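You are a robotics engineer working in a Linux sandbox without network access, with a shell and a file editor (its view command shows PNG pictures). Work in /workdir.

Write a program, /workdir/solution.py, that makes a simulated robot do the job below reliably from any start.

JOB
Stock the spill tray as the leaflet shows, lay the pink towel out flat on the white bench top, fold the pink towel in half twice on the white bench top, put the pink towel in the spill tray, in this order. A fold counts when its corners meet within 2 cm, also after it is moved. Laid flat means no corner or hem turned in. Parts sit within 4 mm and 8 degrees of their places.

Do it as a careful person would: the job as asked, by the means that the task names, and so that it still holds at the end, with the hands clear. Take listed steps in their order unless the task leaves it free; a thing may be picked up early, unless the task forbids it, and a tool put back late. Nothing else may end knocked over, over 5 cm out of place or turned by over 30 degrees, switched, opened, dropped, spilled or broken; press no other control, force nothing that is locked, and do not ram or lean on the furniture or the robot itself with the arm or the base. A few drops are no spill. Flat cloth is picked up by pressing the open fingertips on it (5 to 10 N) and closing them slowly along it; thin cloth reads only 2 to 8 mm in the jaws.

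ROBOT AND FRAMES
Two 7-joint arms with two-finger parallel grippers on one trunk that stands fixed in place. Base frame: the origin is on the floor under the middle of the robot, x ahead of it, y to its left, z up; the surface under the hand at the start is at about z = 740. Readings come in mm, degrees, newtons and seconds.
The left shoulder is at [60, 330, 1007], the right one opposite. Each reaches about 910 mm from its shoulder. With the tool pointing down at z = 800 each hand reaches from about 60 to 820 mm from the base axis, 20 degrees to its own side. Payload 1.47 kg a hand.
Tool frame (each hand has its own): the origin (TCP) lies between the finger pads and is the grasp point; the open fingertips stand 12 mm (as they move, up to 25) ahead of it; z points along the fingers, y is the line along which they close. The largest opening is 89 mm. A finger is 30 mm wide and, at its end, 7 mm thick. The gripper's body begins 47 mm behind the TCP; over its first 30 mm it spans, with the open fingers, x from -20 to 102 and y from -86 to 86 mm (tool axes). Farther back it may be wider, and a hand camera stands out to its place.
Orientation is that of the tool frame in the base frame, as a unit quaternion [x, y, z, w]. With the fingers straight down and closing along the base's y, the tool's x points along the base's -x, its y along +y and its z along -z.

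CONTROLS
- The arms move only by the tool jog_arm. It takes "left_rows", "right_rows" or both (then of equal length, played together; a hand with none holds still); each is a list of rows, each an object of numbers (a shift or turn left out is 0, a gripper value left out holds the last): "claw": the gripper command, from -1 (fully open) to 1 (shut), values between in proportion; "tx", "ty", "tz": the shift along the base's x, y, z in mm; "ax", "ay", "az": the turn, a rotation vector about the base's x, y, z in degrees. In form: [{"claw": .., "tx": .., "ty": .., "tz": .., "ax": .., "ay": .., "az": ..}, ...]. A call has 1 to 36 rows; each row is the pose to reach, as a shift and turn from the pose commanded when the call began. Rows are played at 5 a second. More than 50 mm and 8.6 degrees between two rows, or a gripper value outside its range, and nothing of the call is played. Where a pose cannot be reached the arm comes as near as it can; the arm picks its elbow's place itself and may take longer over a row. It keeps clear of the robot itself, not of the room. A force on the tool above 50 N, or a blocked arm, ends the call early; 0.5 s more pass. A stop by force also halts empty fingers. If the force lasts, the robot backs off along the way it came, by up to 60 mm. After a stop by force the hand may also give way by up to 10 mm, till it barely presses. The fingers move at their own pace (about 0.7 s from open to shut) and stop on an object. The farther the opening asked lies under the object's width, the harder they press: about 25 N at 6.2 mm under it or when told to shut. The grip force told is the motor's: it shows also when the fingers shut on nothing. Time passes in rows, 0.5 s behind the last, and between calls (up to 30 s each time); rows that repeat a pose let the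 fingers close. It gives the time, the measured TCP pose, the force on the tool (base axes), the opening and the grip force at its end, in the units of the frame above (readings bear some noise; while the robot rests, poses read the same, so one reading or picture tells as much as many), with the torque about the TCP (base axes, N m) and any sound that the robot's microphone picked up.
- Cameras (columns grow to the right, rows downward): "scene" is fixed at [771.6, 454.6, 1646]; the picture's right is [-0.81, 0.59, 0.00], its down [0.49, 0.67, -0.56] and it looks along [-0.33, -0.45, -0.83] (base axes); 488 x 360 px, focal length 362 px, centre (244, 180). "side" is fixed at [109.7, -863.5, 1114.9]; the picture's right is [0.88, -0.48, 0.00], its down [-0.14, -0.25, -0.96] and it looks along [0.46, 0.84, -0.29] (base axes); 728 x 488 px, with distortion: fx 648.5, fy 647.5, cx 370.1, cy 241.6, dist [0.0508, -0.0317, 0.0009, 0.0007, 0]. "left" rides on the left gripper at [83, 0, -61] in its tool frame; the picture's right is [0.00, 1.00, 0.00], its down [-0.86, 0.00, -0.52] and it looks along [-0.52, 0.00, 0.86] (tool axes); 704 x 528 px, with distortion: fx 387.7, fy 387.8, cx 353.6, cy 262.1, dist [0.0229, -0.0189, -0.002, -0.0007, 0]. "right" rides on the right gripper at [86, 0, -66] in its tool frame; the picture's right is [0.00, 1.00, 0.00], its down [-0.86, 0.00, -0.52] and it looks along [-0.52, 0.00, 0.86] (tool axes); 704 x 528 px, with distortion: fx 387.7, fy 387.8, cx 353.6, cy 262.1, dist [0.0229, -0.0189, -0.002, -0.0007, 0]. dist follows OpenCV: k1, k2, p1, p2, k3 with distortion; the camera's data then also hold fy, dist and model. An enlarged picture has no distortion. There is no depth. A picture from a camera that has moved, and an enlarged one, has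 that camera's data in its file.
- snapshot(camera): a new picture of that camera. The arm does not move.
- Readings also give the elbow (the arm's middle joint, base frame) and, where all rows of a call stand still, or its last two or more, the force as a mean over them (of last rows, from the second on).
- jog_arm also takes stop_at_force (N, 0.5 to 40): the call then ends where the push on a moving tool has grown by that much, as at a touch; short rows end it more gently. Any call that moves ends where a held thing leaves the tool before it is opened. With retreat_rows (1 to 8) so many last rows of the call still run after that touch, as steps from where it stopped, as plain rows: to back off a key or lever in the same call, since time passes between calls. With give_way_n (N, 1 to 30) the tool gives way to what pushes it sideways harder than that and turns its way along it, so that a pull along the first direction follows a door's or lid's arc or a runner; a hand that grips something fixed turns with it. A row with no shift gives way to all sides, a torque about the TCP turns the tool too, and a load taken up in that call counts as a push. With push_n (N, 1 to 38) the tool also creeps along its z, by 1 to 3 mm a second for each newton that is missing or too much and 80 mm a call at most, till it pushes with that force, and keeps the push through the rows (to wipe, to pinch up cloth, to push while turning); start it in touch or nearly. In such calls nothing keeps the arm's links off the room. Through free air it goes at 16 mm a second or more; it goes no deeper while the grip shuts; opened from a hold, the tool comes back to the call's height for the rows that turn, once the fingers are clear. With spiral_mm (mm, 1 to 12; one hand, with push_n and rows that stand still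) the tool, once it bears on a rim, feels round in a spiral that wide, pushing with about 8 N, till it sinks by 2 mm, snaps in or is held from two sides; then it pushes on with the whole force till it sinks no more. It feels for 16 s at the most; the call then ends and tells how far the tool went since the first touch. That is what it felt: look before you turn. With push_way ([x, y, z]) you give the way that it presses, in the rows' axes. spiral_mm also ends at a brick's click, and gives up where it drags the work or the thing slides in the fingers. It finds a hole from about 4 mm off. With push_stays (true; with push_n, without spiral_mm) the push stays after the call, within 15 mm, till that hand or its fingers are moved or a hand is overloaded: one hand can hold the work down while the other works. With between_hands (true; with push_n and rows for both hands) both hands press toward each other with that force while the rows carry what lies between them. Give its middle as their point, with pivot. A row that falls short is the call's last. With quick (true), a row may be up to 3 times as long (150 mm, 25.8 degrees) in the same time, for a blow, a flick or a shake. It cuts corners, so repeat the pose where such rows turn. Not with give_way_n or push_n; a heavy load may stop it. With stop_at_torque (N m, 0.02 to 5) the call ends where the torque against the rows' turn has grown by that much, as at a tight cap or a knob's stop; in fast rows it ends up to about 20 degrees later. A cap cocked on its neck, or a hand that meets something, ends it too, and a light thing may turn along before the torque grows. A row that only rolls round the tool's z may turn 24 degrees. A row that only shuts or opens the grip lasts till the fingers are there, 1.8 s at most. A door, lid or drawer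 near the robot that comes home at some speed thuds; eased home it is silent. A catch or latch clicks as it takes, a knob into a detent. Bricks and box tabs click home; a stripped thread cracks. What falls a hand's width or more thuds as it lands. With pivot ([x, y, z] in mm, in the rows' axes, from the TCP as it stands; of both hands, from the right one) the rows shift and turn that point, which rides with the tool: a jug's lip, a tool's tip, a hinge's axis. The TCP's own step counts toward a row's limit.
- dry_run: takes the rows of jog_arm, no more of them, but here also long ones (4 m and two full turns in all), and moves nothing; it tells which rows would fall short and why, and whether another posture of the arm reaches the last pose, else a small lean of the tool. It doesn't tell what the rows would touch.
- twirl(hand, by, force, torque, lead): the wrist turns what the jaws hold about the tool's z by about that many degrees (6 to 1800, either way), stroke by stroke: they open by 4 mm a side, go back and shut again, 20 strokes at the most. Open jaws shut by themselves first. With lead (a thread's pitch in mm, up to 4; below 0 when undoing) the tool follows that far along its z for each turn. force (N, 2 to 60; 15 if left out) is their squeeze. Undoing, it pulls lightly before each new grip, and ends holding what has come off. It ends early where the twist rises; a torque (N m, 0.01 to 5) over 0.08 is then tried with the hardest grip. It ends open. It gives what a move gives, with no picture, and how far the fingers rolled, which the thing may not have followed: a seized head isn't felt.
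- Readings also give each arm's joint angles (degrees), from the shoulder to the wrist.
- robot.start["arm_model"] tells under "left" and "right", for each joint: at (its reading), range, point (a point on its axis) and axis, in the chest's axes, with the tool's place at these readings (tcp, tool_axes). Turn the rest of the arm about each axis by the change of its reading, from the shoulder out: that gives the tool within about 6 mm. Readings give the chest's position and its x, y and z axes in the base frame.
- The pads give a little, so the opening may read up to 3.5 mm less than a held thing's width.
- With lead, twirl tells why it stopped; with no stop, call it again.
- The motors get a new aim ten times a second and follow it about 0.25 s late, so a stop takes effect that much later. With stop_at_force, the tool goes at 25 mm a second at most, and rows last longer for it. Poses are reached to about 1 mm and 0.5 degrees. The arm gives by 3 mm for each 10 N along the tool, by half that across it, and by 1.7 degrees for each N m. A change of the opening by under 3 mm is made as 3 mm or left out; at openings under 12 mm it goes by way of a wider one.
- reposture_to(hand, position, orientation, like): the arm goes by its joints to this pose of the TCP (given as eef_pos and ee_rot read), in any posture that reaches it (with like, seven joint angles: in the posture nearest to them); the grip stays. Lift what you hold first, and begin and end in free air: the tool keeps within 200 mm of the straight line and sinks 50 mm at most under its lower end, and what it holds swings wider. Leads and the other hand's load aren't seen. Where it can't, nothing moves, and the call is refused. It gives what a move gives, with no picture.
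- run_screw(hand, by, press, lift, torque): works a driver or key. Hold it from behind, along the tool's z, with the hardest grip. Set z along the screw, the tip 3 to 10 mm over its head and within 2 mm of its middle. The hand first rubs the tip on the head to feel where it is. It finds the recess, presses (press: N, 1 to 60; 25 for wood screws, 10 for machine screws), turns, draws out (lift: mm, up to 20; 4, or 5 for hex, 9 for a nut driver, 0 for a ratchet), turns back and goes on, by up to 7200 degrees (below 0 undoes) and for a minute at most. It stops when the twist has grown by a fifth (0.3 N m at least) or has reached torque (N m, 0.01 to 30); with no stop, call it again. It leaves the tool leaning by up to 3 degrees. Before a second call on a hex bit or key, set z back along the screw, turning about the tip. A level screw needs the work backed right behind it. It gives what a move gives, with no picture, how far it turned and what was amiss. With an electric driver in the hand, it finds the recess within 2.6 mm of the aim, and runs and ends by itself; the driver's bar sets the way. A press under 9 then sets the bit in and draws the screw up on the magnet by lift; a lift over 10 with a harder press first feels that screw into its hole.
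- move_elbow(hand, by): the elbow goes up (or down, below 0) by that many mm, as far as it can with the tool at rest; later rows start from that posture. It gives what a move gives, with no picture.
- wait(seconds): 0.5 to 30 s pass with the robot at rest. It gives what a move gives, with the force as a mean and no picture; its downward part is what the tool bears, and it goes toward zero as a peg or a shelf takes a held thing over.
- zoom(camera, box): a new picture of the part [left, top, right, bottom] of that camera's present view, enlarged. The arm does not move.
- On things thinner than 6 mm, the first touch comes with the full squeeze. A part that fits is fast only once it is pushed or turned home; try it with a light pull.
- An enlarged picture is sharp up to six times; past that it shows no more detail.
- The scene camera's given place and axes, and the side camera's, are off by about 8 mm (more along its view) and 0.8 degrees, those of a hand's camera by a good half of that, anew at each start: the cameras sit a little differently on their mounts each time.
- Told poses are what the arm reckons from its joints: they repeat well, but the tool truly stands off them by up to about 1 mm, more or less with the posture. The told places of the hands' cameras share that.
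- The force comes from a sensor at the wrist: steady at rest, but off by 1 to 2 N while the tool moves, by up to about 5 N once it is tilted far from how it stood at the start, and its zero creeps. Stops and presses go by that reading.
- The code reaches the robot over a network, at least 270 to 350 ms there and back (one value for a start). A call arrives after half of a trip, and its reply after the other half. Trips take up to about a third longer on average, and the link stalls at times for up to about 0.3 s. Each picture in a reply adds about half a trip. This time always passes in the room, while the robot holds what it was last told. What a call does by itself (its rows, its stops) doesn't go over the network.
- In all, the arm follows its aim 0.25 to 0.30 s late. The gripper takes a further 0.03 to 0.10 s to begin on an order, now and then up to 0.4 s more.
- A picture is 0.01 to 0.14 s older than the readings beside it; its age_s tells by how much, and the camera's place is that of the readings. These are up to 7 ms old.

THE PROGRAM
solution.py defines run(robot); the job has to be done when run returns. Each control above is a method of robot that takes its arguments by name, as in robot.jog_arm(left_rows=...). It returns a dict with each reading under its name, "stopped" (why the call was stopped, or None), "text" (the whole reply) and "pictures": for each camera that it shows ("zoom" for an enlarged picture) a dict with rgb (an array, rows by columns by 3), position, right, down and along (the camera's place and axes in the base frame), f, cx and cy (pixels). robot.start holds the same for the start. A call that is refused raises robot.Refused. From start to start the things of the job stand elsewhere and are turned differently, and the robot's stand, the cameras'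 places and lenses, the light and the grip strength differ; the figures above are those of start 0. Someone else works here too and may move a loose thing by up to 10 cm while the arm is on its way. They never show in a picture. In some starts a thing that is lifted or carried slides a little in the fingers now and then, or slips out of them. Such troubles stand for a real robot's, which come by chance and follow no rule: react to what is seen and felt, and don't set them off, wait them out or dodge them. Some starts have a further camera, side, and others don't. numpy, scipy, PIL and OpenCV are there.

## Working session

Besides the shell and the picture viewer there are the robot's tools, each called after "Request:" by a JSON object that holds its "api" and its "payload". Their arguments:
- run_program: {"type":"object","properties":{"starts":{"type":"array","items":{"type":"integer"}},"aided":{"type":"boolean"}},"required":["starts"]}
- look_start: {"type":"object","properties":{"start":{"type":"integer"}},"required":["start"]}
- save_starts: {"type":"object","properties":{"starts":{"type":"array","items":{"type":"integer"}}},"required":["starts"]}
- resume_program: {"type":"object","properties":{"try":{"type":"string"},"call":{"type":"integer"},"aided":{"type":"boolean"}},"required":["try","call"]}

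Start 0 reads:
time: 0.0
left_eef_pos: [447.3, 119.9, 1026.7]
left_ee_rot: [0.0, 1.0, 0.0, 0.0]
left_ft_force: [0.0, 0.0, 0.0]
left_torque: [0.0, 0.0, 0.0]
left_opening: 88.9
left_gripper_force: 0.1
left_joint angles: [51.8, -8.0, -21.9, 115.1, -3.1, 72.3, -148.9]
left_elbow: [79.9, 336.0, 1303.9]
right_eef_pos: [565.5, -252.5, 992.2]
right_ee_rot: [0.0, 1.0, 0.0, 0.0]
right_ft_force: [0.0, 0.0, 0.0]
right_torque: [0.0, 0.0, 0.0]
right_opening: 88.9
right_gripper_force: 0.0
right_joint angles: [-60.8, 35.9, 87.9, 102.1, -36.7, 79.0, -145.3]
right_elbow: [190.0, -456.1, 1243.0]
chest position: [0.1, 0.2, 1006.9]
chest axes: [[1.0, -0.0002, 0.0], [0.0002, 1.0, 0.0], [0.0, 0.0, 1.0]]
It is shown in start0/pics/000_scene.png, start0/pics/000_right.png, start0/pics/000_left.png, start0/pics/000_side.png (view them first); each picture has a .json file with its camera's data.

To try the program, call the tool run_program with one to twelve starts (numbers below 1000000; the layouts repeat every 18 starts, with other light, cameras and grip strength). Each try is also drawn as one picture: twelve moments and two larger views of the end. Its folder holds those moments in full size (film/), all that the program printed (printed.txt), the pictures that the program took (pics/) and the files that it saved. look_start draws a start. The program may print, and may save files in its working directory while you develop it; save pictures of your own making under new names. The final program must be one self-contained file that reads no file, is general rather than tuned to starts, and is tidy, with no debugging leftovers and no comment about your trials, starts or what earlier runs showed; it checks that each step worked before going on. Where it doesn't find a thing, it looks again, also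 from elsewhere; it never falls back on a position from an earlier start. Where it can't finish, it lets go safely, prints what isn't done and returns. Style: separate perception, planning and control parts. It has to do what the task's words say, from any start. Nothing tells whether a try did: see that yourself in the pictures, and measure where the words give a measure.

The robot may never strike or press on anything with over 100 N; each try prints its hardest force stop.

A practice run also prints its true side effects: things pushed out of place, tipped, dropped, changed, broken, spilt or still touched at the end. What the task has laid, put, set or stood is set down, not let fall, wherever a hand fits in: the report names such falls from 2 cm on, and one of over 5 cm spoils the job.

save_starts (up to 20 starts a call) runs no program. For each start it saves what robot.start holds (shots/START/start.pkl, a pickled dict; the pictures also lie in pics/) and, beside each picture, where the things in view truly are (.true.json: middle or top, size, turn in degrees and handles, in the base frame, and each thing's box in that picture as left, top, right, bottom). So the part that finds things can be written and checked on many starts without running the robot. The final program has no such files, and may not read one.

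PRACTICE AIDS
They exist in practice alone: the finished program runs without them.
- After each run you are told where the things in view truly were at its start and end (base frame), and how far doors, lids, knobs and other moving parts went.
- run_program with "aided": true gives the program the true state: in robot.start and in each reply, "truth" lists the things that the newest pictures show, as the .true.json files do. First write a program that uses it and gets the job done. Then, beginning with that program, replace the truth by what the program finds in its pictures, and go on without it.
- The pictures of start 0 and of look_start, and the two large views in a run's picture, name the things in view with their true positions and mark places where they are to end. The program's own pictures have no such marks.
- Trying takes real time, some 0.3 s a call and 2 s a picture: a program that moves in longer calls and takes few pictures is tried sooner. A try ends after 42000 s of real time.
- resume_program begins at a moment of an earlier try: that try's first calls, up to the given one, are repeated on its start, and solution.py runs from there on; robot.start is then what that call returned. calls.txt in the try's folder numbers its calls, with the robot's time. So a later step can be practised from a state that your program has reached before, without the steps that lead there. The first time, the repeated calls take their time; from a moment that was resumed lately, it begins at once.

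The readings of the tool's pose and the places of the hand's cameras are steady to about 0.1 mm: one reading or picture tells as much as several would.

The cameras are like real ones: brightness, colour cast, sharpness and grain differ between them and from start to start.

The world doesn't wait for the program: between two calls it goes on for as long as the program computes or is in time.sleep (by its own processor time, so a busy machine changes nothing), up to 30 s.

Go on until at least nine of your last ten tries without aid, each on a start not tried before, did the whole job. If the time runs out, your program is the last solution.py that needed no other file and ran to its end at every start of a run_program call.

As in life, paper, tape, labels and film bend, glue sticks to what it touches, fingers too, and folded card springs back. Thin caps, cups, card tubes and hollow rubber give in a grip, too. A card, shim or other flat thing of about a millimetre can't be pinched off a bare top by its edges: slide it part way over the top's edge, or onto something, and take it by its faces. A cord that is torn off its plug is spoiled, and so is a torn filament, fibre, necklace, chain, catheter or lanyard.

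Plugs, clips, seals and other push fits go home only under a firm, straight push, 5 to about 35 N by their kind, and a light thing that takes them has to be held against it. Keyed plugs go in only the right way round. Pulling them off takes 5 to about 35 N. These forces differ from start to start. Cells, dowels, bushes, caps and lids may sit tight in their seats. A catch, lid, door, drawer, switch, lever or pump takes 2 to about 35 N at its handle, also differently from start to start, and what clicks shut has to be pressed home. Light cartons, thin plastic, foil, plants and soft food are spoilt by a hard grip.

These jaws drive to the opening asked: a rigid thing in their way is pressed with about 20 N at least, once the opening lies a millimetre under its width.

```bash
cd /workdir; ls -laR . | head -50; cat start0/pics/*.json; nproc; free -g; python3 -c "import cv2, scipy, numpy; print(cv2.__version__, scipy.__version__, numpy.__version__)"; pip list 2>/dev/null
```

```text
.:
total 16
drwxr-xr-x  4 agent agent 4096 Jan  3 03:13 .
drwxr-xr-x 22 root  root  4096 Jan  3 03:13 ..
drwxr-xr-x  2 agent agent 4096 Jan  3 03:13 pics
drwxr-xr-x  3 agent agent 4096 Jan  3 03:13 start0

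./pics:
total 8
drwxr-xr-x 2 agent agent 4096 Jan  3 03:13 .
drwxr-xr-x 4 agent agent 4096 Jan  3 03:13 ..

./start0:
total 12
drwxr-xr-x 3 agent agent 4096 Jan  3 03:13 .
drwxr-xr-x 4 agent agent 4096 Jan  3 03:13 ..
drwxr-xr-x 2 agent agent 4096 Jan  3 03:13 pics

./start0/pics:
total 1868
drwxr-xr-x 2 agent agent   4096 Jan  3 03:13 .
drwxr-xr-x 3 agent agent   4096 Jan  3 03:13 ..
-rw-r--r-- 1 agent agent    268 Jan  1  1970 000_left.json
-rw-r--r-- 1 agent agent 486927 Jan  1  1970 000_left.png
-rw-r--r-- 1 agent agent    270 Jan  1  1970 000_right.json
-rw-r--r-- 1 agent agent 558039 Jan  1  1970 000_right.png
-rw-r--r-- 1 agent agent    196 Jan  1  1970 000_scene.json
-rw-r--r-- 1 agent agent 252487 Jan  1  1970 000_scene.png
-rw-r--r-- 1 agent agent    275 Jan  1  1970 000_side.json
-rw-r--r-- 1 agent agent 585580 Jan  1  1970 000_side.png
{"position": [363.3, 121.1, 1087.4], "right": [-0.0, 1.0, 0.0009], "down": [0.856, -0.0005, 0.5171], "along": [0.5171, 0.0008, -0.856], "f": 387.7, "cx": 353.6, "cy": 262.1, "fy": 387.8, "dist": [0.0229, -0.0189, -0.002, -0.0007, 0], "model": "radial", "age_s": 0.044}{"position": [478.8, -252.9, 1058.1], "right": [-0.0003, 1.0, 0.0004], "down": [0.8559, 0.0, 0.5172], "along": [0.5172, 0.0005, -0.8559], "f": 387.7, "cx": 353.6, "cy": 262.1, "fy": 387.8, "dist": [0.0229, -0.0189, -0.002, -0.0007, 0], "model": "radial", "age_s": 0.041}{"position": [771.6, 454.6, 1646.0], "right": [-0.8106, 0.5856, 0.0], "down": [0.4853, 0.6719, -0.5595], "along": [-0.3276, -0.4535, -0.8288], "f": 362.3, "cx": 244.0, "cy": 180.0, "age_s": 0.062}{"position": [109.7, -863.5, 1114.9], "right": [0.8752, -0.4838, 0.0], "down": [-0.1384, -0.2504, -0.9582], "along": [0.4636, 0.8386, -0.2861], "f": 648.5, "cx": 370.1, "cy": 241.6, "fy": 647.5, "dist": [0.0508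, -0.0317, 0.0009, 0.0007, 0], "model": "radial", "age_s": 0.077}2
               total        used        free      shared  buff/cache   available
Mem:               3           0           3           0           0           3
Swap:              0           0           0
4.12.0 1.16.1 2.3.5
```

View /workdir/start0/pics/000_scene.png

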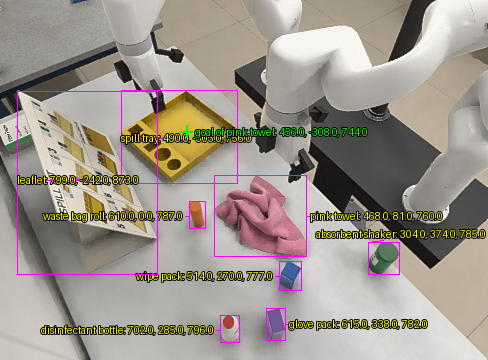

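View /workdir/start0/pics/000_right.png

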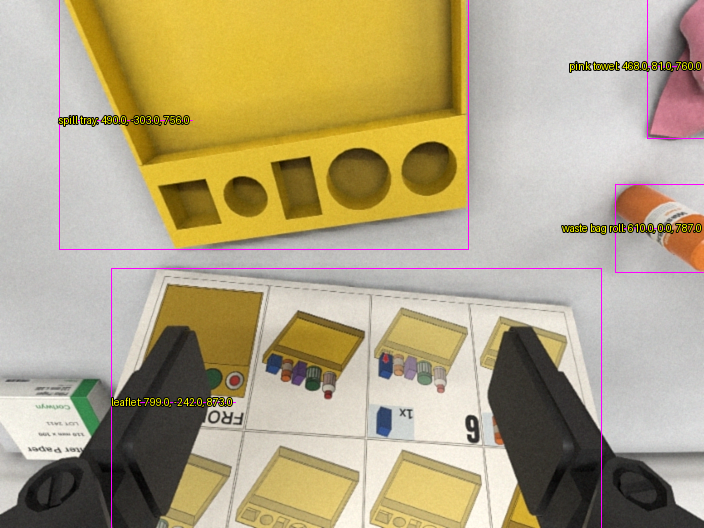

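View /workdir/start0/pics/000_left.png

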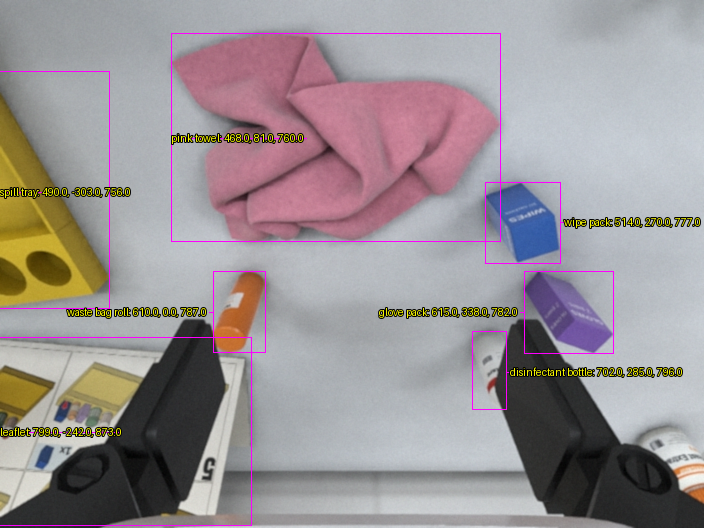

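View /workdir/start0/pics/000_side.png

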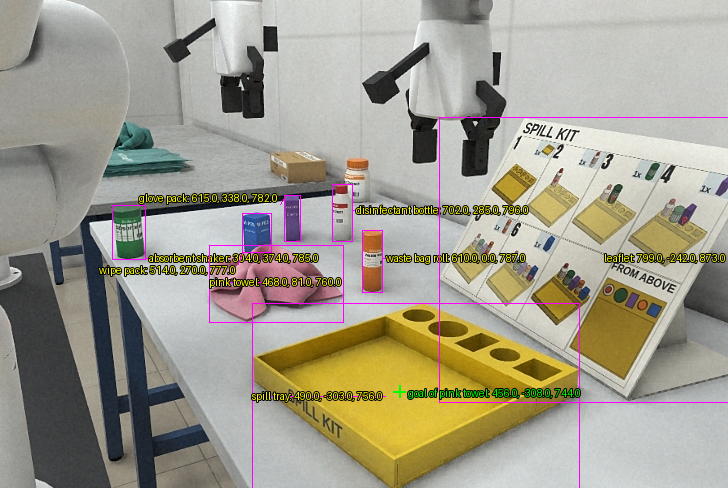

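Request:
{"api": "save_starts", "payload": {"starts": [0,1,2,3,4,5,6,7,8,9,10,11,12,13,14,15,16,17]}}

```text
shots/0: start.pkl, pics/000_scene.true.json, pics/000_right.true.json, pics/000_left.true.json, pics/000_side.true.json
shots/1: start.pkl, pics/000_scene.true.json, pics/000_right.true.json, pics/000_left.true.json, pics/000_side.true.json
shots/2: start.pkl, pics/000_scene.true.json, pics/000_right.true.json, pics/000_left.true.json, pics/000_side.true.json
shots/3: start.pkl, pics/000_scene.true.json, pics/000_right.true.json, pics/000_left.true.json, pics/000_side.true.json
shots/4: start.pkl, pics/000_scene.true.json, pics/000_right.true.json, pics/000_left.true.json, pics/000_side.true.json
shots/5: start.pkl, pics/000_scene.true.json, pics/000_right.true.json, pics/000_left.true.json, pics/000_side.true.json
shots/6: start.pkl, pics/000_scene.true.json, pics/000_right.true.json, pics/000_left.true.json, pics/000_side.true.json
shots/7: start.pkl, pics/000_scene.true.json, pics/000_right.true.json, pics/000_left.true.json, pics/000_side.true.json
shots/8: start.pkl, pics/000_scene.true.json, pics/000_right.true.json, pics/000_left.true.json, pics/000_side.true.json
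shots/9: start.pkl, pics/000_scene.true.json, pics/000_right.true.json, pics/000_left.true.json, pics/000_side.true.json
shots/10: start.pkl, pics/000_scene.true.json, pics/000_right.true.json, pics/000_left.true.json, pics/000_side.true.json
shots/11: start.pkl, pics/000_scene.true.json, pics/000_right.true.json, pics/000_left.true.json, pics/000_side.true.json
shots/12: start.pkl, pics/000_scene.true.json, pics/000_right.true.json, pics/000_left.true.json, pics/000_side.true.json
shots/13: start.pkl, pics/000_scene.true.json, pics/000_right.true.json, pics/000_left.true.json, pics/000_side.true.json
shots/14: start.pkl, pics/000_scene.true.json, pics/000_right.true.json, pics/000_left.true.json, pics/000_side.true.json
shots/15: start.pkl, pics/000_scene.true.json, pics/000_right.true.json, pics/000_left.true.json, pics/000_side.true.json
shots/16: start.pkl, pics/000_scene.true.json, pics/000_right.true.json, pics/000_left.true.json, pics/000_side.true.json
shots/17: start.pkl, pics/000_scene.true.json, pics/000_right.true.json, pics/000_left.true.json, pics/000_side.true.json
```

```bash
cd /workdir; ls -R shots/0; cat shots/0/pics/000_scene.true.json; echo; python3 -c "
import pickle
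s=pickle.load(open('shots/0/start.pkl','rb'))
for k,v in s.items():
    if k=='pictures':
        for c,p in v.items(): print(c,{a:(b if a!='rgb' else b.shape) for a,b in p.items()})
    else: print(k,repr(v))
"
```

```text
shots/0:
pics
start.pkl

shots/0/pics:
000_left.json
000_left.png
000_left.true.json
000_right.json
000_right.png
000_right.true.json
000_scene.json
000_scene.png
000_scene.true.json
000_side.json
000_side.png
000_side.true.json
{"time_s": 0.0, "things": [{"name": "spill tray", "centre": [490.0, -303.0, 756.0], "size": [250.0, 270.0, 32.0], "yaw": -81.0, "tilt": 0, "foot_top_z": [740.0, 772.0], "box": [121, 90, 237, 183]}, {"name": "disinfectant bottle", "centre": [702.0, 285.0, 796.0], "size": [40.0, 40.0, 112.0], "yaw": -88.0, "tilt": 0, "foot_top_z": [740.0, 852.0], "box": [220, 315, 239, 342]}, {"name": "absorbent shaker", "centre": [304.0, 374.0, 785.0], "size": [49.0, 49.0, 90.0], "yaw": -3.0, "tilt": 0, "foot_top_z": [740.0, 830.0], "box": [368, 242, 399, 274]}, {"name": "glove pack", "centre": [615.0, 338.0, 782.0], "size": [28.0, 46.0, 85.0], "yaw": 157.0, "tilt": 0, "foot_top_z": [740.0, 825.0], "box": [266, 308, 285, 340]}, {"name": "waste bag roll", "centre": [610.0, 0.0, 787.0], "size": [32.0, 32.0, 95.0], "yaw": -9.0, "tilt": 0, "foot_top_z": [740.0, 835.0], "box": [189, 201, 205, 228]}, {"name": "wipe pack", "centre": [514.0, 270.0, 777.0], "size": [36.0, 36.0, 75.0], "yaw": 22.0, "tilt": 0, "foot_top_z": [740.0, 815.0], "box": [279, 261, 301, 290]}, {"name": "pink towel", "centre": [468.0, 81.0, 760.0], "corners": [[551.0, -11.0, 743.0], [489.0, 207.0, 761.0], [427.0, 237.0, 747.0], [387.0, -33.0, 743.0]], "top_z": 799.0, "own_corners": [[483.0, 97.0, 743.0], [551.0, -11.0, 743.0], [387.0, -33.0, 743.0], [435.0, 246.0, 743.0]], "lies_open":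 0.34, "box": [214, 175, 306, 256]}, {"name": "white bench top", "top": [628.0, -30.0, 740.0], "size": [1380.0, 700.0], "yaw": -90.0}, {"name": "spill tray", "top": [456.0, -308.0, 744.0], "size": [240.0, 191.0], "yaw": -81.0}, {"name": "leaflet", "centre": [799.0, -242.0, 873.0], "size": [420.0, 193.0, 265.0], "yaw": -96.0, "tilt": 0, "foot_top_z": [740.0, 1005.0], "box": [17, 91, 157, 274]}]}
stopped None
text 'time: 0.0\nleft_eef_pos: [447.3, 119.9, 1026.7]\nleft_ee_rot: [0.0, 1.0, 0.0, 0.0]\nleft_ft_force: [0.0, 0.0, 0.0]\nleft_torque: [0.0, 0.0, 0.0]\nleft_opening: 88.9\nleft_gripper_force: 0.1\nleft_joint angles: [51.8, -8.0, -21.9, 115.1, -3.1, 72.3, -148.9]\nleft_elbow: [79.9, 336.0, 1303.9]\nright_eef_pos: [565.5, -252.5, 992.2]\nright_ee_rot: [0.0, 1.0, 0.0, 0.0]\nright_ft_force: [0.0, 0.0, 0.0]\nright_torque: [0.0, 0.0, 0.0]\nright_opening: 88.9\nright_gripper_force: 0.0\nright_joint angles: [-60.8, 35.9, 87.9, 102.1, -36.7, 79.0, -145.3]\nright_elbow: [190.0, -456.1, 1243.0]\nchest position: [0.1, 0.2, 1006.9]\nchest axes: [[1.0, -0.0002, 0.0], [0.0002, 1.0, 0.0], [0.0, 0.0, 1.0]]'
time 0.0
left_eef_pos [447.3, 119.9, 1026.7]
left_ee_rot [0.0, 1.0, 0.0, 0.0]
left_ft_force [0.0, 0.0, 0.0]
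left_torque [0.0, 0.0, 0.0]
left_opening 88.9
left_gripper_force 0.1
left_joint angles [51.8, -8.0, -21.9, 115.1, -3.1, 72.3, -148.9]
left_elbow [79.9, 336.0, 1303.9]
right_eef_pos [565.5, -252.5, 992.2]
right_ee_rot [0.0, 1.0, 0.0, 0.0]
right_ft_force [0.0, 0.0, 0.0]
right_torque [0.0, 0.0, 0.0]
right_opening 88.9
right_gripper_force 0.0
right_joint angles [-60.8, 35.9, 87.9, 102.1, -36.7, 79.0, -145.3]
right_elbow [190.0, -456.1, 1243.0]
chest position [0.1, 0.2, 1006.9]
chest axes [[1.0, -0.0002, 0.0], [0.0002, 1.0, 0.0], [0.0, 0.0, 1.0]]
scene {'position': array([ 771.6,  454.6, 1646. ]), 'right': array([-0.8106,  0.5856,  0.    ]), 'down': array([ 0.4853,  0.6719, -0.5595]), 'along': array([-0.3276, -0.4535, -0.8288]), 'f': 362.3, 'cx': 244.0, 'cy': 180.0, 'age_s': 0.062, 'rgb': (360, 488, 3)}
right {'position': array([ 478.8, -252.9, 1058.1]), 'right': array([-3.e-04,  1.e+00,  4.e-04]), 'down': array([0.8559, 0.    , 0.5172]), 'along': array([ 5.172e-01,  5.000e-04, -8.559e-01]), 'f': 387.7, 'cx': 353.6, 'cy': 262.1, 'fy': 387.8, 'dist': array([ 0.0229, -0.0189, -0.002 , -0.0007,  0.    ]), 'model': 'radial', 'age_s': 0.041, 'rgb': (528, 704, 3)}
left {'position': array([ 363.3,  121.1, 1087.4]), 'right': array([-0.e+00,  1.e+00,  9.e-04]), 'down': array([ 8.560e-01, -5.000e-04,  5.171e-01]), 'along': array([ 5.171e-01,  8.000e-04, -8.560e-01]), 'f': 387.7, 'cx': 353.6, 'cy': 262.1, 'fy': 387.8, 'dist': array([ 0.0229, -0.0189, -0.002 , -0.0007,  0.    ]), 'model': 'radial', 'age_s': 0.044, 'rgb': (528, 704, 3)}
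side {'position': array([ 109.7, -863.5, 1114.9]), 'right': array([ 0.8752, -0.4838,  0.    ]), 'down': array([-0.1384, -0.2504, -0.9582]), 'along': array([ 0.4636,  0.8386, -0.2861]), 'f': 648.5, 'cx': 370.1, 'cy': 241.6, 'fy': 647.5, 'dist': array([ 0.0508, -0.0317,  0.0009,  0.0007,  0.    ]), 'model': 'radial', 'age_s': 0.077, 'rgb': (488, 728, 3)}
arm_model {'left': {'at': [51.84, -7.97, -21.92, 115.11, -3.12, 72.32, -148.93], 'range': [[-175.0, 175.0], [-116.0, 118.0], [-175.0, 175.0], [-3.0, 181.0], [-175.0, 175.0], [-95.0, 178.0], [-175.0, 175.0]], 'point': [[60.0, 330.0, 0.0], [60.0, 330.0, 0.0], [34.9, 361.9, 290.2], [80.1, 336.1, 296.9], [381.9, 159.2, 266.6], [381.9, 159.2, 266.6], [447.1, 120.0, 169.6]], 'axis': [[0.0, 0.0, -1.0], [0.7863, 0.6178, 0.0], [0.0856, -0.109, -0.9903], [0.5011, 0.8638, -0.0517], [-0.8161, 0.4916, 0.3038], [0.516, 0.8566, 0.0002], [-0.0001, -0.0002, 1.0]], 'slides': [False, False, False, False, False, False, False], 'tcp': [447.1, 120.0, 19.8], 'tool_axes': [[-1.0, -0.0001, -0.0001], [-0.0001, 1.0, 0.0002], [0.0001, 0.0002, -1.0]]}, 'right': {'at': [-60.79, 35.95, 87.93, 102.06, -36.72, 79.03, -145.3], 'range': [[-175.0, 175.0], [-116.0, 118.0], [-175.0, 175.0], [-3.0, 181.0], [-175.0, 175.0], [-95.0, 178.0], [-175.0, 175.0]], 'point': [[60.0, -330.0, 0.0], [60.0, -330.0, 0.0], [143.9, -480.1, 237.2], [190.5, -455.9, 236.1], [503.0, -295.8, 232.1], [503.0, -295.8, 232.1], [565.5, -252.5, 135.1]], 'axis': [[0.0, 0.0, 1.0], [0.8729, 0.488, 0.0], [0.2865, -0.5124, 0.8096], [-0.3633, 0.7238, 0.5867], [0.8071, 0.559, -0.1899], [-0.5695, 0.822, -0.0005], [0.0005, -0.0002, -1.0]], 'slides': [False, False, False, False, False, False, False], 'tcp': [565.6, -252.5, -14.7], 'tool_axes': [[-1.0, -0.0002, -0.0005], [-0.0002, 1.0, -0.0002], [0.0005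, -0.0002, -1.0]]}}
```

```bash
cd /workdir; mkdir -p dev view; cat > dev/montage.py <<'E'
import pickle,sys,cv2,numpy as np
def mont(ims,cols,scale=1):
    ims=[cv2.resize(i,None,fx=scale,fy=scale,interpolation=cv2.INTER_AREA) if scale!=1 else i for i in ims]
    h=max(i.shape[0] for i in ims);w=max(i.shape[1] for i in ims)
    rows=(len(ims)+cols-1)//cols
    o=np.zeros((rows*h,cols*w,3),np.uint8)
    for k,i in enumerate(ims):
        o[k//cols*h:k//cols*h+i.shape[0],k%cols*w:k%cols*w+i.shape[1]]=i
    return o
if __name__=='__main__':
    for a in (0,9):
        ims=[]
        for s in range(a,a+9):
            st=pickle.load(open(f'shots/{s}/start.pkl','rb'))
            im=st['pictures']['scene']['rgb'][...,::-1].copy()
            cv2.putText(im,str(s),(5,25),0,0.9,(0,0,255),2)
            ims.append(im)
        cv2.imwrite(f'view/scene{a}.png',mont(ims,3))
E
python3 dev/montage.py; python3 -c "
import pickle,json
for s in range(18):
    st=pickle.load(open(f'shots/{s}/start.pkl','rb'))
    print('==',s,st['left_eef_pos'],st['right_eef_pos'],st['left_ee_rot'],st['right_ee_rot'],st['chest position'],{c:(p['rgb'].shape[:2],round(p['f']),p['position'].round().tolist() if c in('scene','side') else '') for c,p in st['pictures'].items()})
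    T={}
    for c in st['pictures']:
        for t in json.load(open(f'shots/{s}/pics/000_{c}.true.json'))['things']:
            T[t['name']+('T' if 'top' in t else '')]=t
    for n,t in T.items():
        print('   ',n,[int(v) for v in t.get('centre',t.get('top'))],[int(v) for v in t.get('size',[])],t.get('yaw'),t.get('lies_open',''),t.get('top_z',''))
" | head -120
```

```text
== 0 [447.3, 119.9, 1026.7] [565.5, -252.5, 992.2] [0.0, 1.0, 0.0, 0.0] [0.0, 1.0, 0.0, 0.0] [0.1, 0.2, 1006.9] {'scene': ((360, 488), 362, [772.0, 455.0, 1646.0]), 'right': ((528, 704), 388, ''), 'left': ((528, 704), 388, ''), 'side': ((488, 728), 648, [110.0, -864.0, 1115.0])}
    spill tray [490, -303, 756] [250, 270, 32] -81.0  
    disinfectant bottle [702, 285, 796] [40, 40, 112] -88.0  
    absorbent shaker [304, 374, 785] [49, 49, 90] -3.0  
    glove pack [615, 338, 782] [28, 46, 85] 157.0  
    waste bag roll [610, 0, 787] [32, 32, 95] -9.0  
    wipe pack [514, 270, 777] [36, 36, 75] 22.0  
    pink towel [468, 81, 760] [] None 0.34 799.0
    white bench topT [628, -30, 740] [1380, 700] -90.0  
    spill trayT [456, -308, 744] [240, 191] -81.0  
    leaflet [799, -242, 873] [420, 193, 265] -96.0  
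== 1 [426.1, 180.8, 1040.5] [419.7, -194.6, 1039.5] [0.0, 1.0, 0.0, 0.0] [0.0, 1.0, 0.0, 0.0] [0.1, 0.0, 1007.0] {'scene': ((360, 488), 397, [189.0, 801.0, 1438.0]), 'right': ((528, 704), 388, ''), 'left': ((528, 704), 388, ''), 'side': ((488, 728), 444, [512.0, -30.0, 1881.0])}
    spill tray [484, -271, 756] [250, 270, 32] 16.0  
    disinfectant bottle [358, 153, 796] [40, 40, 112] -14.0  
    absorbent shaker [449, 480, 785] [49, 49, 90] -115.0  
    glove pack [440, 267, 782] [28, 46, 85] 145.0  
    waste bag roll [531, 184, 787] [32, 32, 95] 37.0  
    wipe pack [663, 102, 777] [36, 36, 75] -154.0  
    pink towel [420, -36, 759] [] None 0.35 799.0
    white bench topT [628, -80, 740] [1380, 700] -90.0  
    spill trayT [494, -304, 744] [240, 191] 16.0  
== 2 [447.9, 116.1, 1016.9] [422.6, -188.6, 1084.0] [0.001, 1.0, 0.001, 0.0] [0.0, 1.0, 0.0, 0.0] [0.0, -0.1, 1007.0] {'scene': ((360, 488), 323, [812.0, -446.0, 1660.0]), 'right': ((528, 704), 388, ''), 'left': ((528, 704), 388, ''), 'side': ((488, 728), 648, [16.0, -1224.0, 1135.0])}
    spill tray [429, -270, 756] [250, 270, 32] 54.0  
    disinfectant bottle [503, 354, 796] [40, 40, 112] -141.0  
    absorbent shaker [464, 249, 785] [49, 49, 90] 12.0  
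    glove pack [371, 421, 782] [28, 46, 85] -113.0  
    waste bag roll [417, 346, 787] [32, 32, 95] -64.0  
    wipe pack [677, 159, 777] [36, 36, 75] -98.0  
    pink towel [420, 26, 761] [] None 0.3 806.0
    white bench topT [578, -80, 740] [1380, 700] -90.0  
    spill trayT [457, -290, 744] [240, 191] 54.0  
    leaflet [740, -155, 873] [420, 193, 265] -89.0  
== 3 [461.8, 37.2, 992.1] [488.2, -318.0, 1013.1] [0.001, 1.0, 0.0, 0.001] [0.0, 1.0, -0.002, 0.0] [-0.1, 0.1, 1007.0] {'scene': ((360, 488), 494, [719.0, 562.0, 1937.0]), 'right': ((528, 704), 388, ''), 'left': ((528, 704), 388, ''), 'side': ((488, 728), 648, [107.0, -415.0, 2090.0])}
    spill tray [477, -353, 756] [250, 270, 32] -91.0  
    disinfectant bottle [304, 134, 796] [40, 40, 112] -58.0  
    absorbent shaker [432, 260, 785] [49, 49, 90] -72.0  
    glove pack [598, 238, 782] [28, 46, 85] -166.0  
    waste bag roll [513, 22, 787] [32, 32, 95] 0.0  
    wipe pack [591, -93, 777] [36, 36, 75] -55.0  
    pink towel [350, -32, 760] [] None 0.34 797.0
    white bench topT [578, -130, 740] [1380, 700] -90.0  
    spill trayT [442, -353, 744] [240, 191] -91.0  
    leaflet [770, -295, 873] [420, 193, 265] -96.0  
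== 4 [436.4, 154.2, 1034.2] [431.3, -166.7, 1054.9] [0.0, 1.0, 0.0, 0.0] [-0.001, 1.0, -0.001, 0.0] [-0.0, 0.2, 1007.2] {'scene': ((360, 488), 408, [766.0, -544.0, 1455.0]), 'right': ((528, 704), 388, ''), 'left': ((528, 704), 388, ''), 'side': ((488, 728), 648, [60.0, 860.0, 1104.0])}
    spill tray [388, -199, 756] [250, 270, 32] -179.0  
    disinfectant bottle [307, 213, 796] [40, 40, 112] -99.0  
    absorbent shaker [555, 251, 785] [49, 49, 90] 101.0  
    glove pack [404, 327, 782] [28, 46, 85] 59.0  
    waste bag roll [578, 158, 787] [32, 32, 95] -79.0  
    wipe pack [603, 422, 777] [36, 36, 75] 69.0  
    pink towel [388, 94, 758] [] None 0.38 801.0
    white bench topT [578, -30, 740] [1380, 700] -90.0  
    spill trayT [388, -164, 744] [240, 191] -179.0  
    leaflet [737, -85, 873] [420, 193, 265] -92.0  
== 5 [385.6, 66.4, 1072.7] [355.6, -296.0, 1091.7] [0.001, 1.0, 0.0, 0.0] [0.0, 1.0, -0.001, 0.0] [-0.2, -0.1, 1006.9] {'scene': ((360, 488), 494, [46.0, -1378.0, 1991.0]), 'right': ((528, 704), 388, ''), 'left': ((528, 704), 388, ''), 'side': ((488, 728), 648, [360.0, -233.0, 1858.0])}
    spill tray [544, -403, 756] [250, 270, 32] 38.0  
    disinfectant bottle [695, 284, 796] [40, 40, 112] -37.0  
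    absorbent shaker [441, 190, 785] [49, 49, 90] 105.0  
    glove pack [758, 162, 782] [28, 46, 85] -99.0  
    waste bag roll [746, -96, 787] [32, 32, 95] 18.0  
    wipe pack [499, -160, 777] [36, 36, 75] 79.0  
    pink towel [468, 37, 761] [] None 0.29 805.0
    white bench topT [678, -130, 740] [1380, 700] -90.0  
    spill trayT [565, -430, 744] [240, 191] 38.0  
== 6 [462.1, 204.7, 988.1] [422.9, -253.6, 1085.5] [-0.001, 1.0, 0.0, -0.001] [0.001, 1.0, 0.0, 0.0] [0.0, 0.1, 1007.0] {'scene': ((360, 488), 377, [738.0, -754.0, 1361.0]), 'right': ((528, 704), 388, ''), 'left': ((528, 704), 388, ''), 'side': ((488, 728), 623, [86.0, 181.0, 2108.0])}
    spill tray [459, -249, 756] [250, 270, 32] 113.0  
    disinfectant bottle [452, 320, 796] [40, 40, 112] -176.0  
    absorbent shaker [687, 292, 785] [49, 49, 90] 66.0  
    glove pack [488, 69, 782] [28, 46, 85] 42.0  
    waste bag roll [359, 245, 787] [32, 32, 95] -103.0  
    wipe pack [509, -20, 777] [36, 36, 75] -80.0  
    pink towel [352, 43, 759] [] None 0.33 798.0
    white bench topT [578, -80, 740] [1380, 700] -90.0  
    spill trayT [491, -235, 744] [240, 191] 113.0  
    leaflet [750, -210, 873] [420, 193, 265] -91.0  
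== 7 [410.3, 524.9, 1092.8] [447.5, -344.6, 1074.1] [0.0, 1.0, 0.002, -0.001] [0.0, 1.0, 0.0, 0.0] [-0.0, 0.0, 1007.1] {'scene': ((360, 488), 413, [829.0, 594.0, 1689.0]), 'right': ((528, 704), 388, ''), 'left': ((528, 704), 388, ''), 'side': ((488, 728), 516, [254.0, 195.0, 1875.0])}
    spill tray [535, -371, 756] [250, 270, 32] 117.0  
    disinfectant bottle [429, 226, 796] [40, 40, 112] 31.0  
    absorbent shaker [671, 198, 785] [49, 49, 90] -61.0  
    glove pack [837, 176, 782] [28, 46, 85] -168.0  
    waste bag roll [572, -154, 787] [32, 32, 95] -56.0  
    wipe pack [577, 311, 777] [36, 36, 75] -154.0  
    pink towel [522, 19, 760] [] None 0.33 806.0
    white bench topT [678, -130, 740] [1380, 700] -90.0  
    spill trayT [565, -355, 744] [240, 191] 117.0  
== 8 [500.5, 598.9, 996.6] [403.9, -225.6, 1079.5] [0.0, 1.0, 0.0, 0.0] [0.0, 1.0, 0.0, 0.0] [0.1, -0.1, 1007.1] {'scene': ((360, 488), 444, [910.0, 783.0, 1576.0]), 'right': ((528, 704), 388, ''), 'left': ((528, 704), 388, ''), 'side': ((488, 728), 596, [260.0, -164.0, 2001.0])}
    spill tray [554, -505, 756] [250, 270, 32] -27.0  
    disinfectant bottle [822, 118, 796] [40, 40, 112] 69.0  
    absorbent shaker [655, 259, 785] [49, 49, 90] 141.0  
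    glove pack [398, 232, 782] [28, 46, 85] 106.0  
    waste bag roll [607, 342, 787] [32, 32, 95] 57.0  
    wipe pack [687, 168, 777] [36, 36, 75] 147.0  
    pink towel [465, -22, 759] [] None 0.36 802.0
    white bench topT [678, -130, 740] [1380, 700] -90.0  
    spill trayT [538, -536, 744] [240, 191] -27.0  
== 9 [389.9, 33.1, 1089.9] [411.2, -381.9, 1071.9] [0.0, 1.0, 0.0, 0.0] [0.0, 1.0, 0.0, 0.0] [-0.3, 0.0, 1007.0] {'scene': ((360, 488), 397, [760.0, 418.0, 1660.0]), 'right': ((528, 704), 388, ''), 'left': ((528, 704), 388, ''), 'side': ((488, 728), 594, [340.0, -135.0, 1817.0])}
    spill tray [578, -310, 756] [250, 270, 32] 1.0  
    disinfectant bottle [434, 280, 796] [40, 40, 112] -34.0  
    absorbent shaker [378, 50, 785] [49, 49, 90] -171.0  
    glove pack [555, 99, 782] [28, 46, 85] -133.0  
    waste bag roll [645, -96, 787] [32, 32, 95] 115.0  
    wipe pack [609, 207, 777] [36, 36, 75] -59.0  
    pink towel [479, -63, 760] [] None 0.3 797.0
    white bench topT [678, -180, 740] [1380, 700] -90.0  
    spill trayT [578, -345, 744] [240, 191] 1.0  
== 10 [491.4, 614.1, 996.0] [393.5, -243.6, 1092.9] [0.0, 1.0, 0.001, 0.001] [0.001, 1.0, -0.001, 0.002] [0.1, 0.0, 1007.1] {'scene': ((360, 488), 408, [281.0, 623.0, 1777.0]), 'right': ((528, 704), 388, ''), 'left': ((528, 704), 388, ''), 'side': ((488, 728), 465, [300.0, -341.0, 1911.0])}
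    spill tray [552, -402, 756] [250, 270, 32] 26.0  
    disinfectant bottle [763, 202, 796] [40, 40, 112] -31.0  
    absorbent shaker [660, 171, 785] [49, 49, 90] 12.0  
    glove pack [433, 369, 782] [28, 46, 85] -27.0  
    waste bag roll [824, 286, 787] [32, 32, 95] -118.0  
    wipe pack [688, 39, 777] [36, 36, 75] -21.0  
    pink towel [449, -66, 760] [] None 0.32 799.0
    white bench topT [678, -130, 740] [1380, 700] -90.0  
    spill trayT [566, -433, 744] [240, 191] 26.0  
== 11 [387.9, 52.4, 1092.2] [511.2, -338.7, 982.8] [0.0, 1.0, 0.0, 0.0] [0.0, 1.0, 0.0, 0.0] [0.1, -0.2, 1007.0] {'scene': ((360, 488), 463, [181.0, -943.0, 1403.0]), 'right': ((528, 704), 388, ''), 'left': ((528, 704), 388, ''), 'side': ((488, 728), 555, [511.0, -513.0, 2172.0])}
    spill tray [464, -403, 756] [250, 270, 32] -169.0  
    disinfectant bottle [457, 301, 796] [40, 40, 112] 32.0  
    absorbent shaker [670, 161, 785] [49, 49, 90] 103.0  
    glove pack [444, 178, 782] [28, 46, 85] 90.0  
```

View /workdir/view/scene0.png

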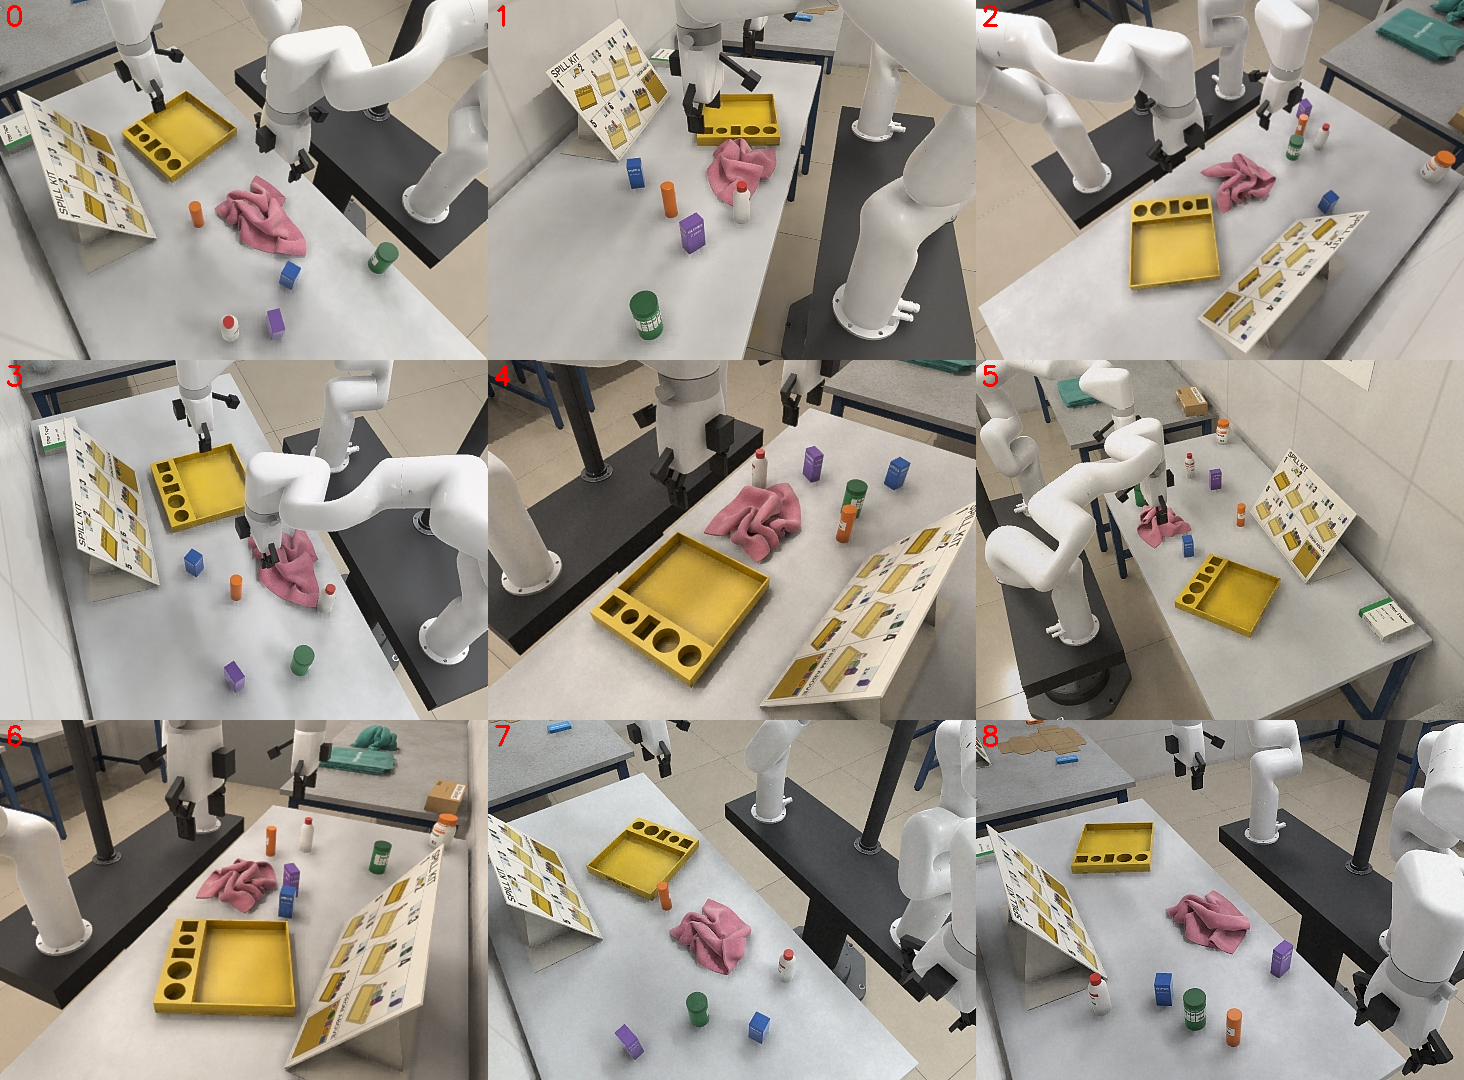

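View /workdir/view/scene9.png

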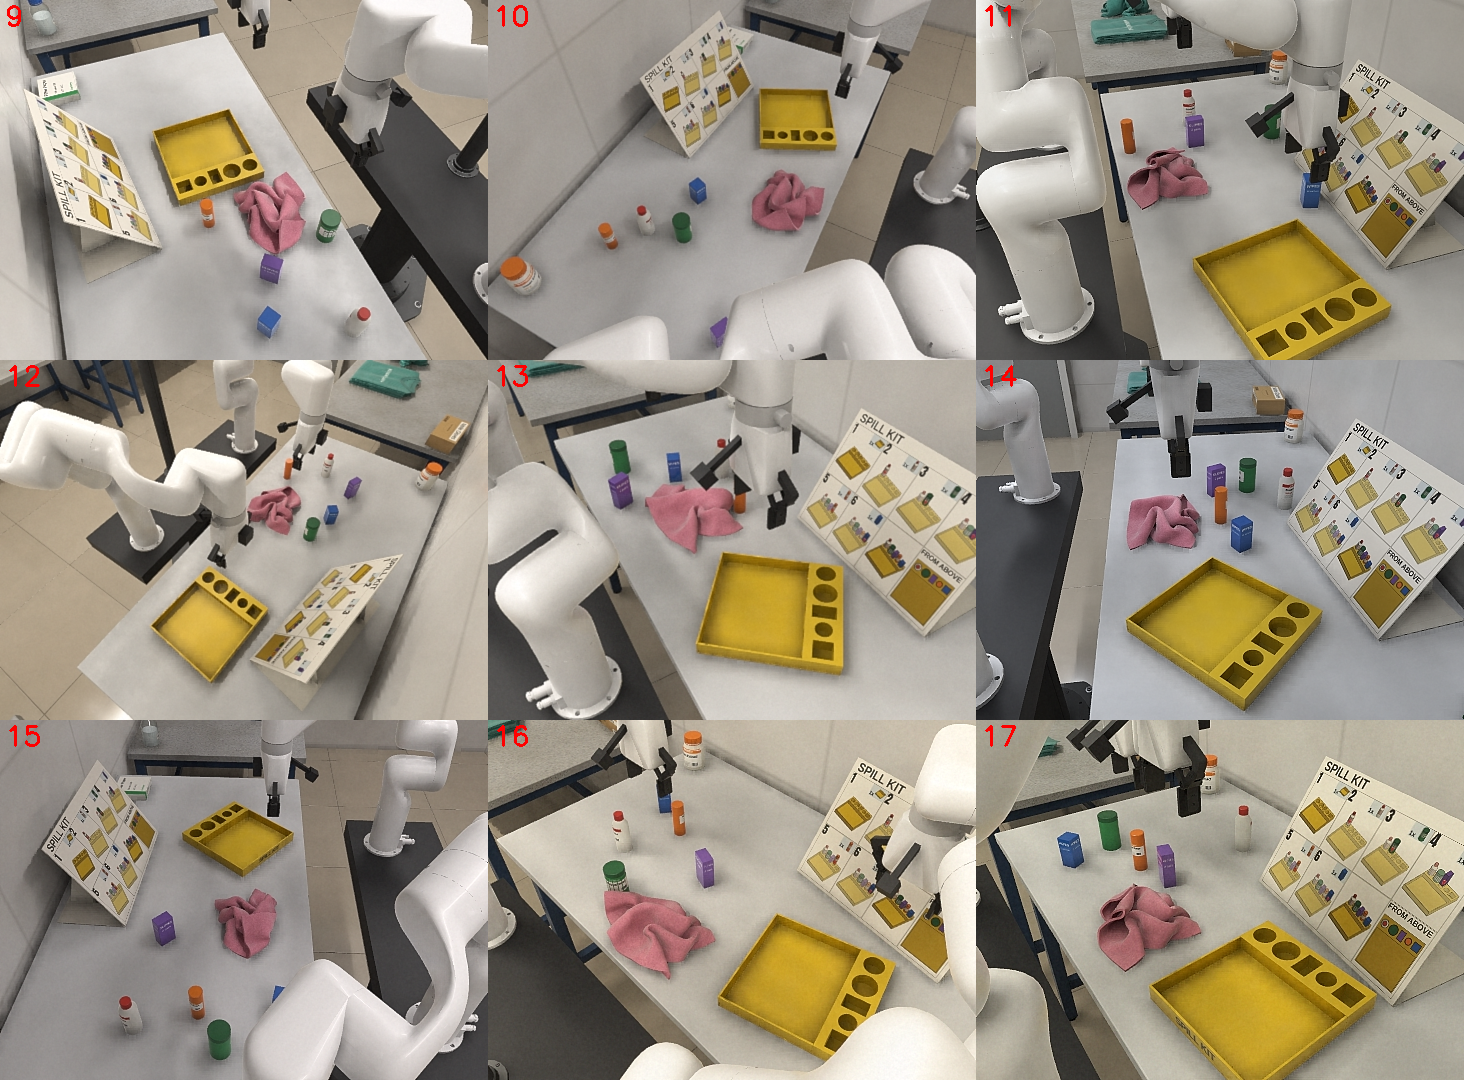

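```bash
cd /workdir; python3 -c "
import pickle,json,numpy as np
for s in range(18):
    st=pickle.load(open(f'shots/{s}/start.pkl','rb'))
    T={}
    for c in st['pictures']:
        for t in json.load(open(f'shots/{s}/pics/000_{c}.true.json'))['things']:
            T[t['name']+('T' if 'top' in t else '')]=t
    f=lambda n:(T[n].get('centre',T[n].get('top'))[:2]+[T[n].get('yaw',0)]) if n in T else []
    g=lambda n:' '.join('%4d'%v for v in f(n))
    print(s,list(st['pictures'])[3:],'bench',g('white bench topT'),'tray',g('spill tray'),'leaf',g('leaflet'),'| B',g('disinfectant bottle')[:9],'S',g('absorbent shaker')[:9],'G',g('glove pack')[:9],'R',g('waste bag roll')[:9],'W',g('wipe pack')[:9],'T',g('pink towel')[:9], [k for k in T if k not in('white bench topT','spill tray','spill trayT','leaflet','disinfectant bottle','absorbent shaker','glove pack','waste bag roll','wipe pack','pink towel')])
"
cat > dev/m2.py <<'E'
import sys;sys.path.insert(0,'dev')
from montage import *
ims=[]
for s in (0,17,14,13):
    st=pickle.load(open(f'shots/{s}/start.pkl','rb'))
    ims.append(st['pictures']['side']['rgb'][...,::-1].copy())
cv2.imwrite('view/a.png',mont(ims,2))
st=pickle.load(open(f'shots/0/start.pkl','rb'))
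cv2.imwrite('view/b.png',cv2.resize(st['pictures']['side']['rgb'][110:410,430:,::-1],None,fx=3.3,fy=3.3,interpolation=cv2.INTER_CUBIC))
E
python3 dev/m2.py
```

```text
0 ['side'] bench  628  -30  -90 tray  490 -303  -81 leaf  799 -242  -96 | B  702  285 S  304  374 G  615  338 R  610    0 W  514  270 T  468   81 []
1 ['side'] bench  628  -80  -90 tray  484 -271   16 leaf  | B  358  153 S  449  480 G  440  267 R  531  184 W  663  102 T  420  -36 []
2 ['side'] bench  578  -80  -90 tray  429 -270   54 leaf  740 -155  -89 | B  503  354 S  464  249 G  371  421 R  417  346 W  677  159 T  420   26 []
3 ['side'] bench  578 -130  -90 tray  477 -353  -91 leaf  770 -295  -96 | B  304  134 S  432  260 G  598  238 R  513   22 W  591  -93 T  350  -32 []
4 ['side'] bench  578  -30  -90 tray  388 -199 -179 leaf  737  -85  -92 | B  307  213 S  555  251 G  404  327 R  578  158 W  603  422 T  388   94 []
5 ['side'] bench  678 -130  -90 tray  544 -403   38 leaf  | B  695  284 S  441  190 G  758  162 R  746  -96 W  499 -160 T  468   37 []
6 ['side'] bench  578  -80  -90 tray  459 -249  113 leaf  750 -210  -91 | B  452  320 S  687  292 G  488   69 R  359  245 W  509  -20 T  352   43 []
7 ['side'] bench  678 -130  -90 tray  535 -371  117 leaf  | B  429  226 S  671  198 G  837  176 R  572 -154 W  577  311 T  522   19 []
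8 ['side'] bench  678 -130  -90 tray  554 -505  -27 leaf  | B  822  118 S  655  259 G  398  232 R  607  342 W  687  168 T  465  -22 []
9 ['side'] bench  678 -180  -90 tray  578 -310    1 leaf  | B  434  280 S  378   50 G  555   99 R  645  -96 W  609  207 T  479  -63 []
10 ['side'] bench  678 -130  -90 tray  552 -402   26 leaf  | B  763  202 S  660  171 G  433  369 R  824  286 W  688   39 T  449  -66 []
11 ['side'] bench  578  -80  -90 tray  464 -403 -169 leaf  767 -200  -89 | B  457  301 S  670  161 G  444  178 R  262  197 W  628 -170 T  339   33 []
12 ['side'] bench  578  -80  -90 tray  457 -449   -4 leaf  754 -289  -99 | B  473  359 S  567   18 G  610  305 R  338  252 W  596  129 T  391   61 []
13 ['side'] bench  578 -130  -90 tray  446 -359 -130 leaf  758 -350  -90 | B  592  127 S  351  292 G  300  142 R  553  -38 W  468  178 T  449    3 []
14 ['side'] bench  628   20  -90 tray  505 -258 -137 leaf  | B  738  168 S  656  280 G  563  265 R  554  115 W  584   -6 T  417  122 []
15 ['side'] bench  678  -30  -90 tray  538 -334 -130 leaf  | B  740  359 S  540  405 G  709  100 R  598  318 W  408  303 T  490   32 []
16 ['side'] bench  578  -80  -90 tray  452 -265 -165 leaf  768 -246  -98 | B  445  347 S  334  213 G  512  107 R  591  297 W  630  409 T  329   55 []
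17 ['side'] bench  578  -80  -90 tray  438 -263  -85 leaf  728 -194  -97 | B  719  172 S  451  370 G  488  143 R  466  234 W  340  345 T  379   37 []
```

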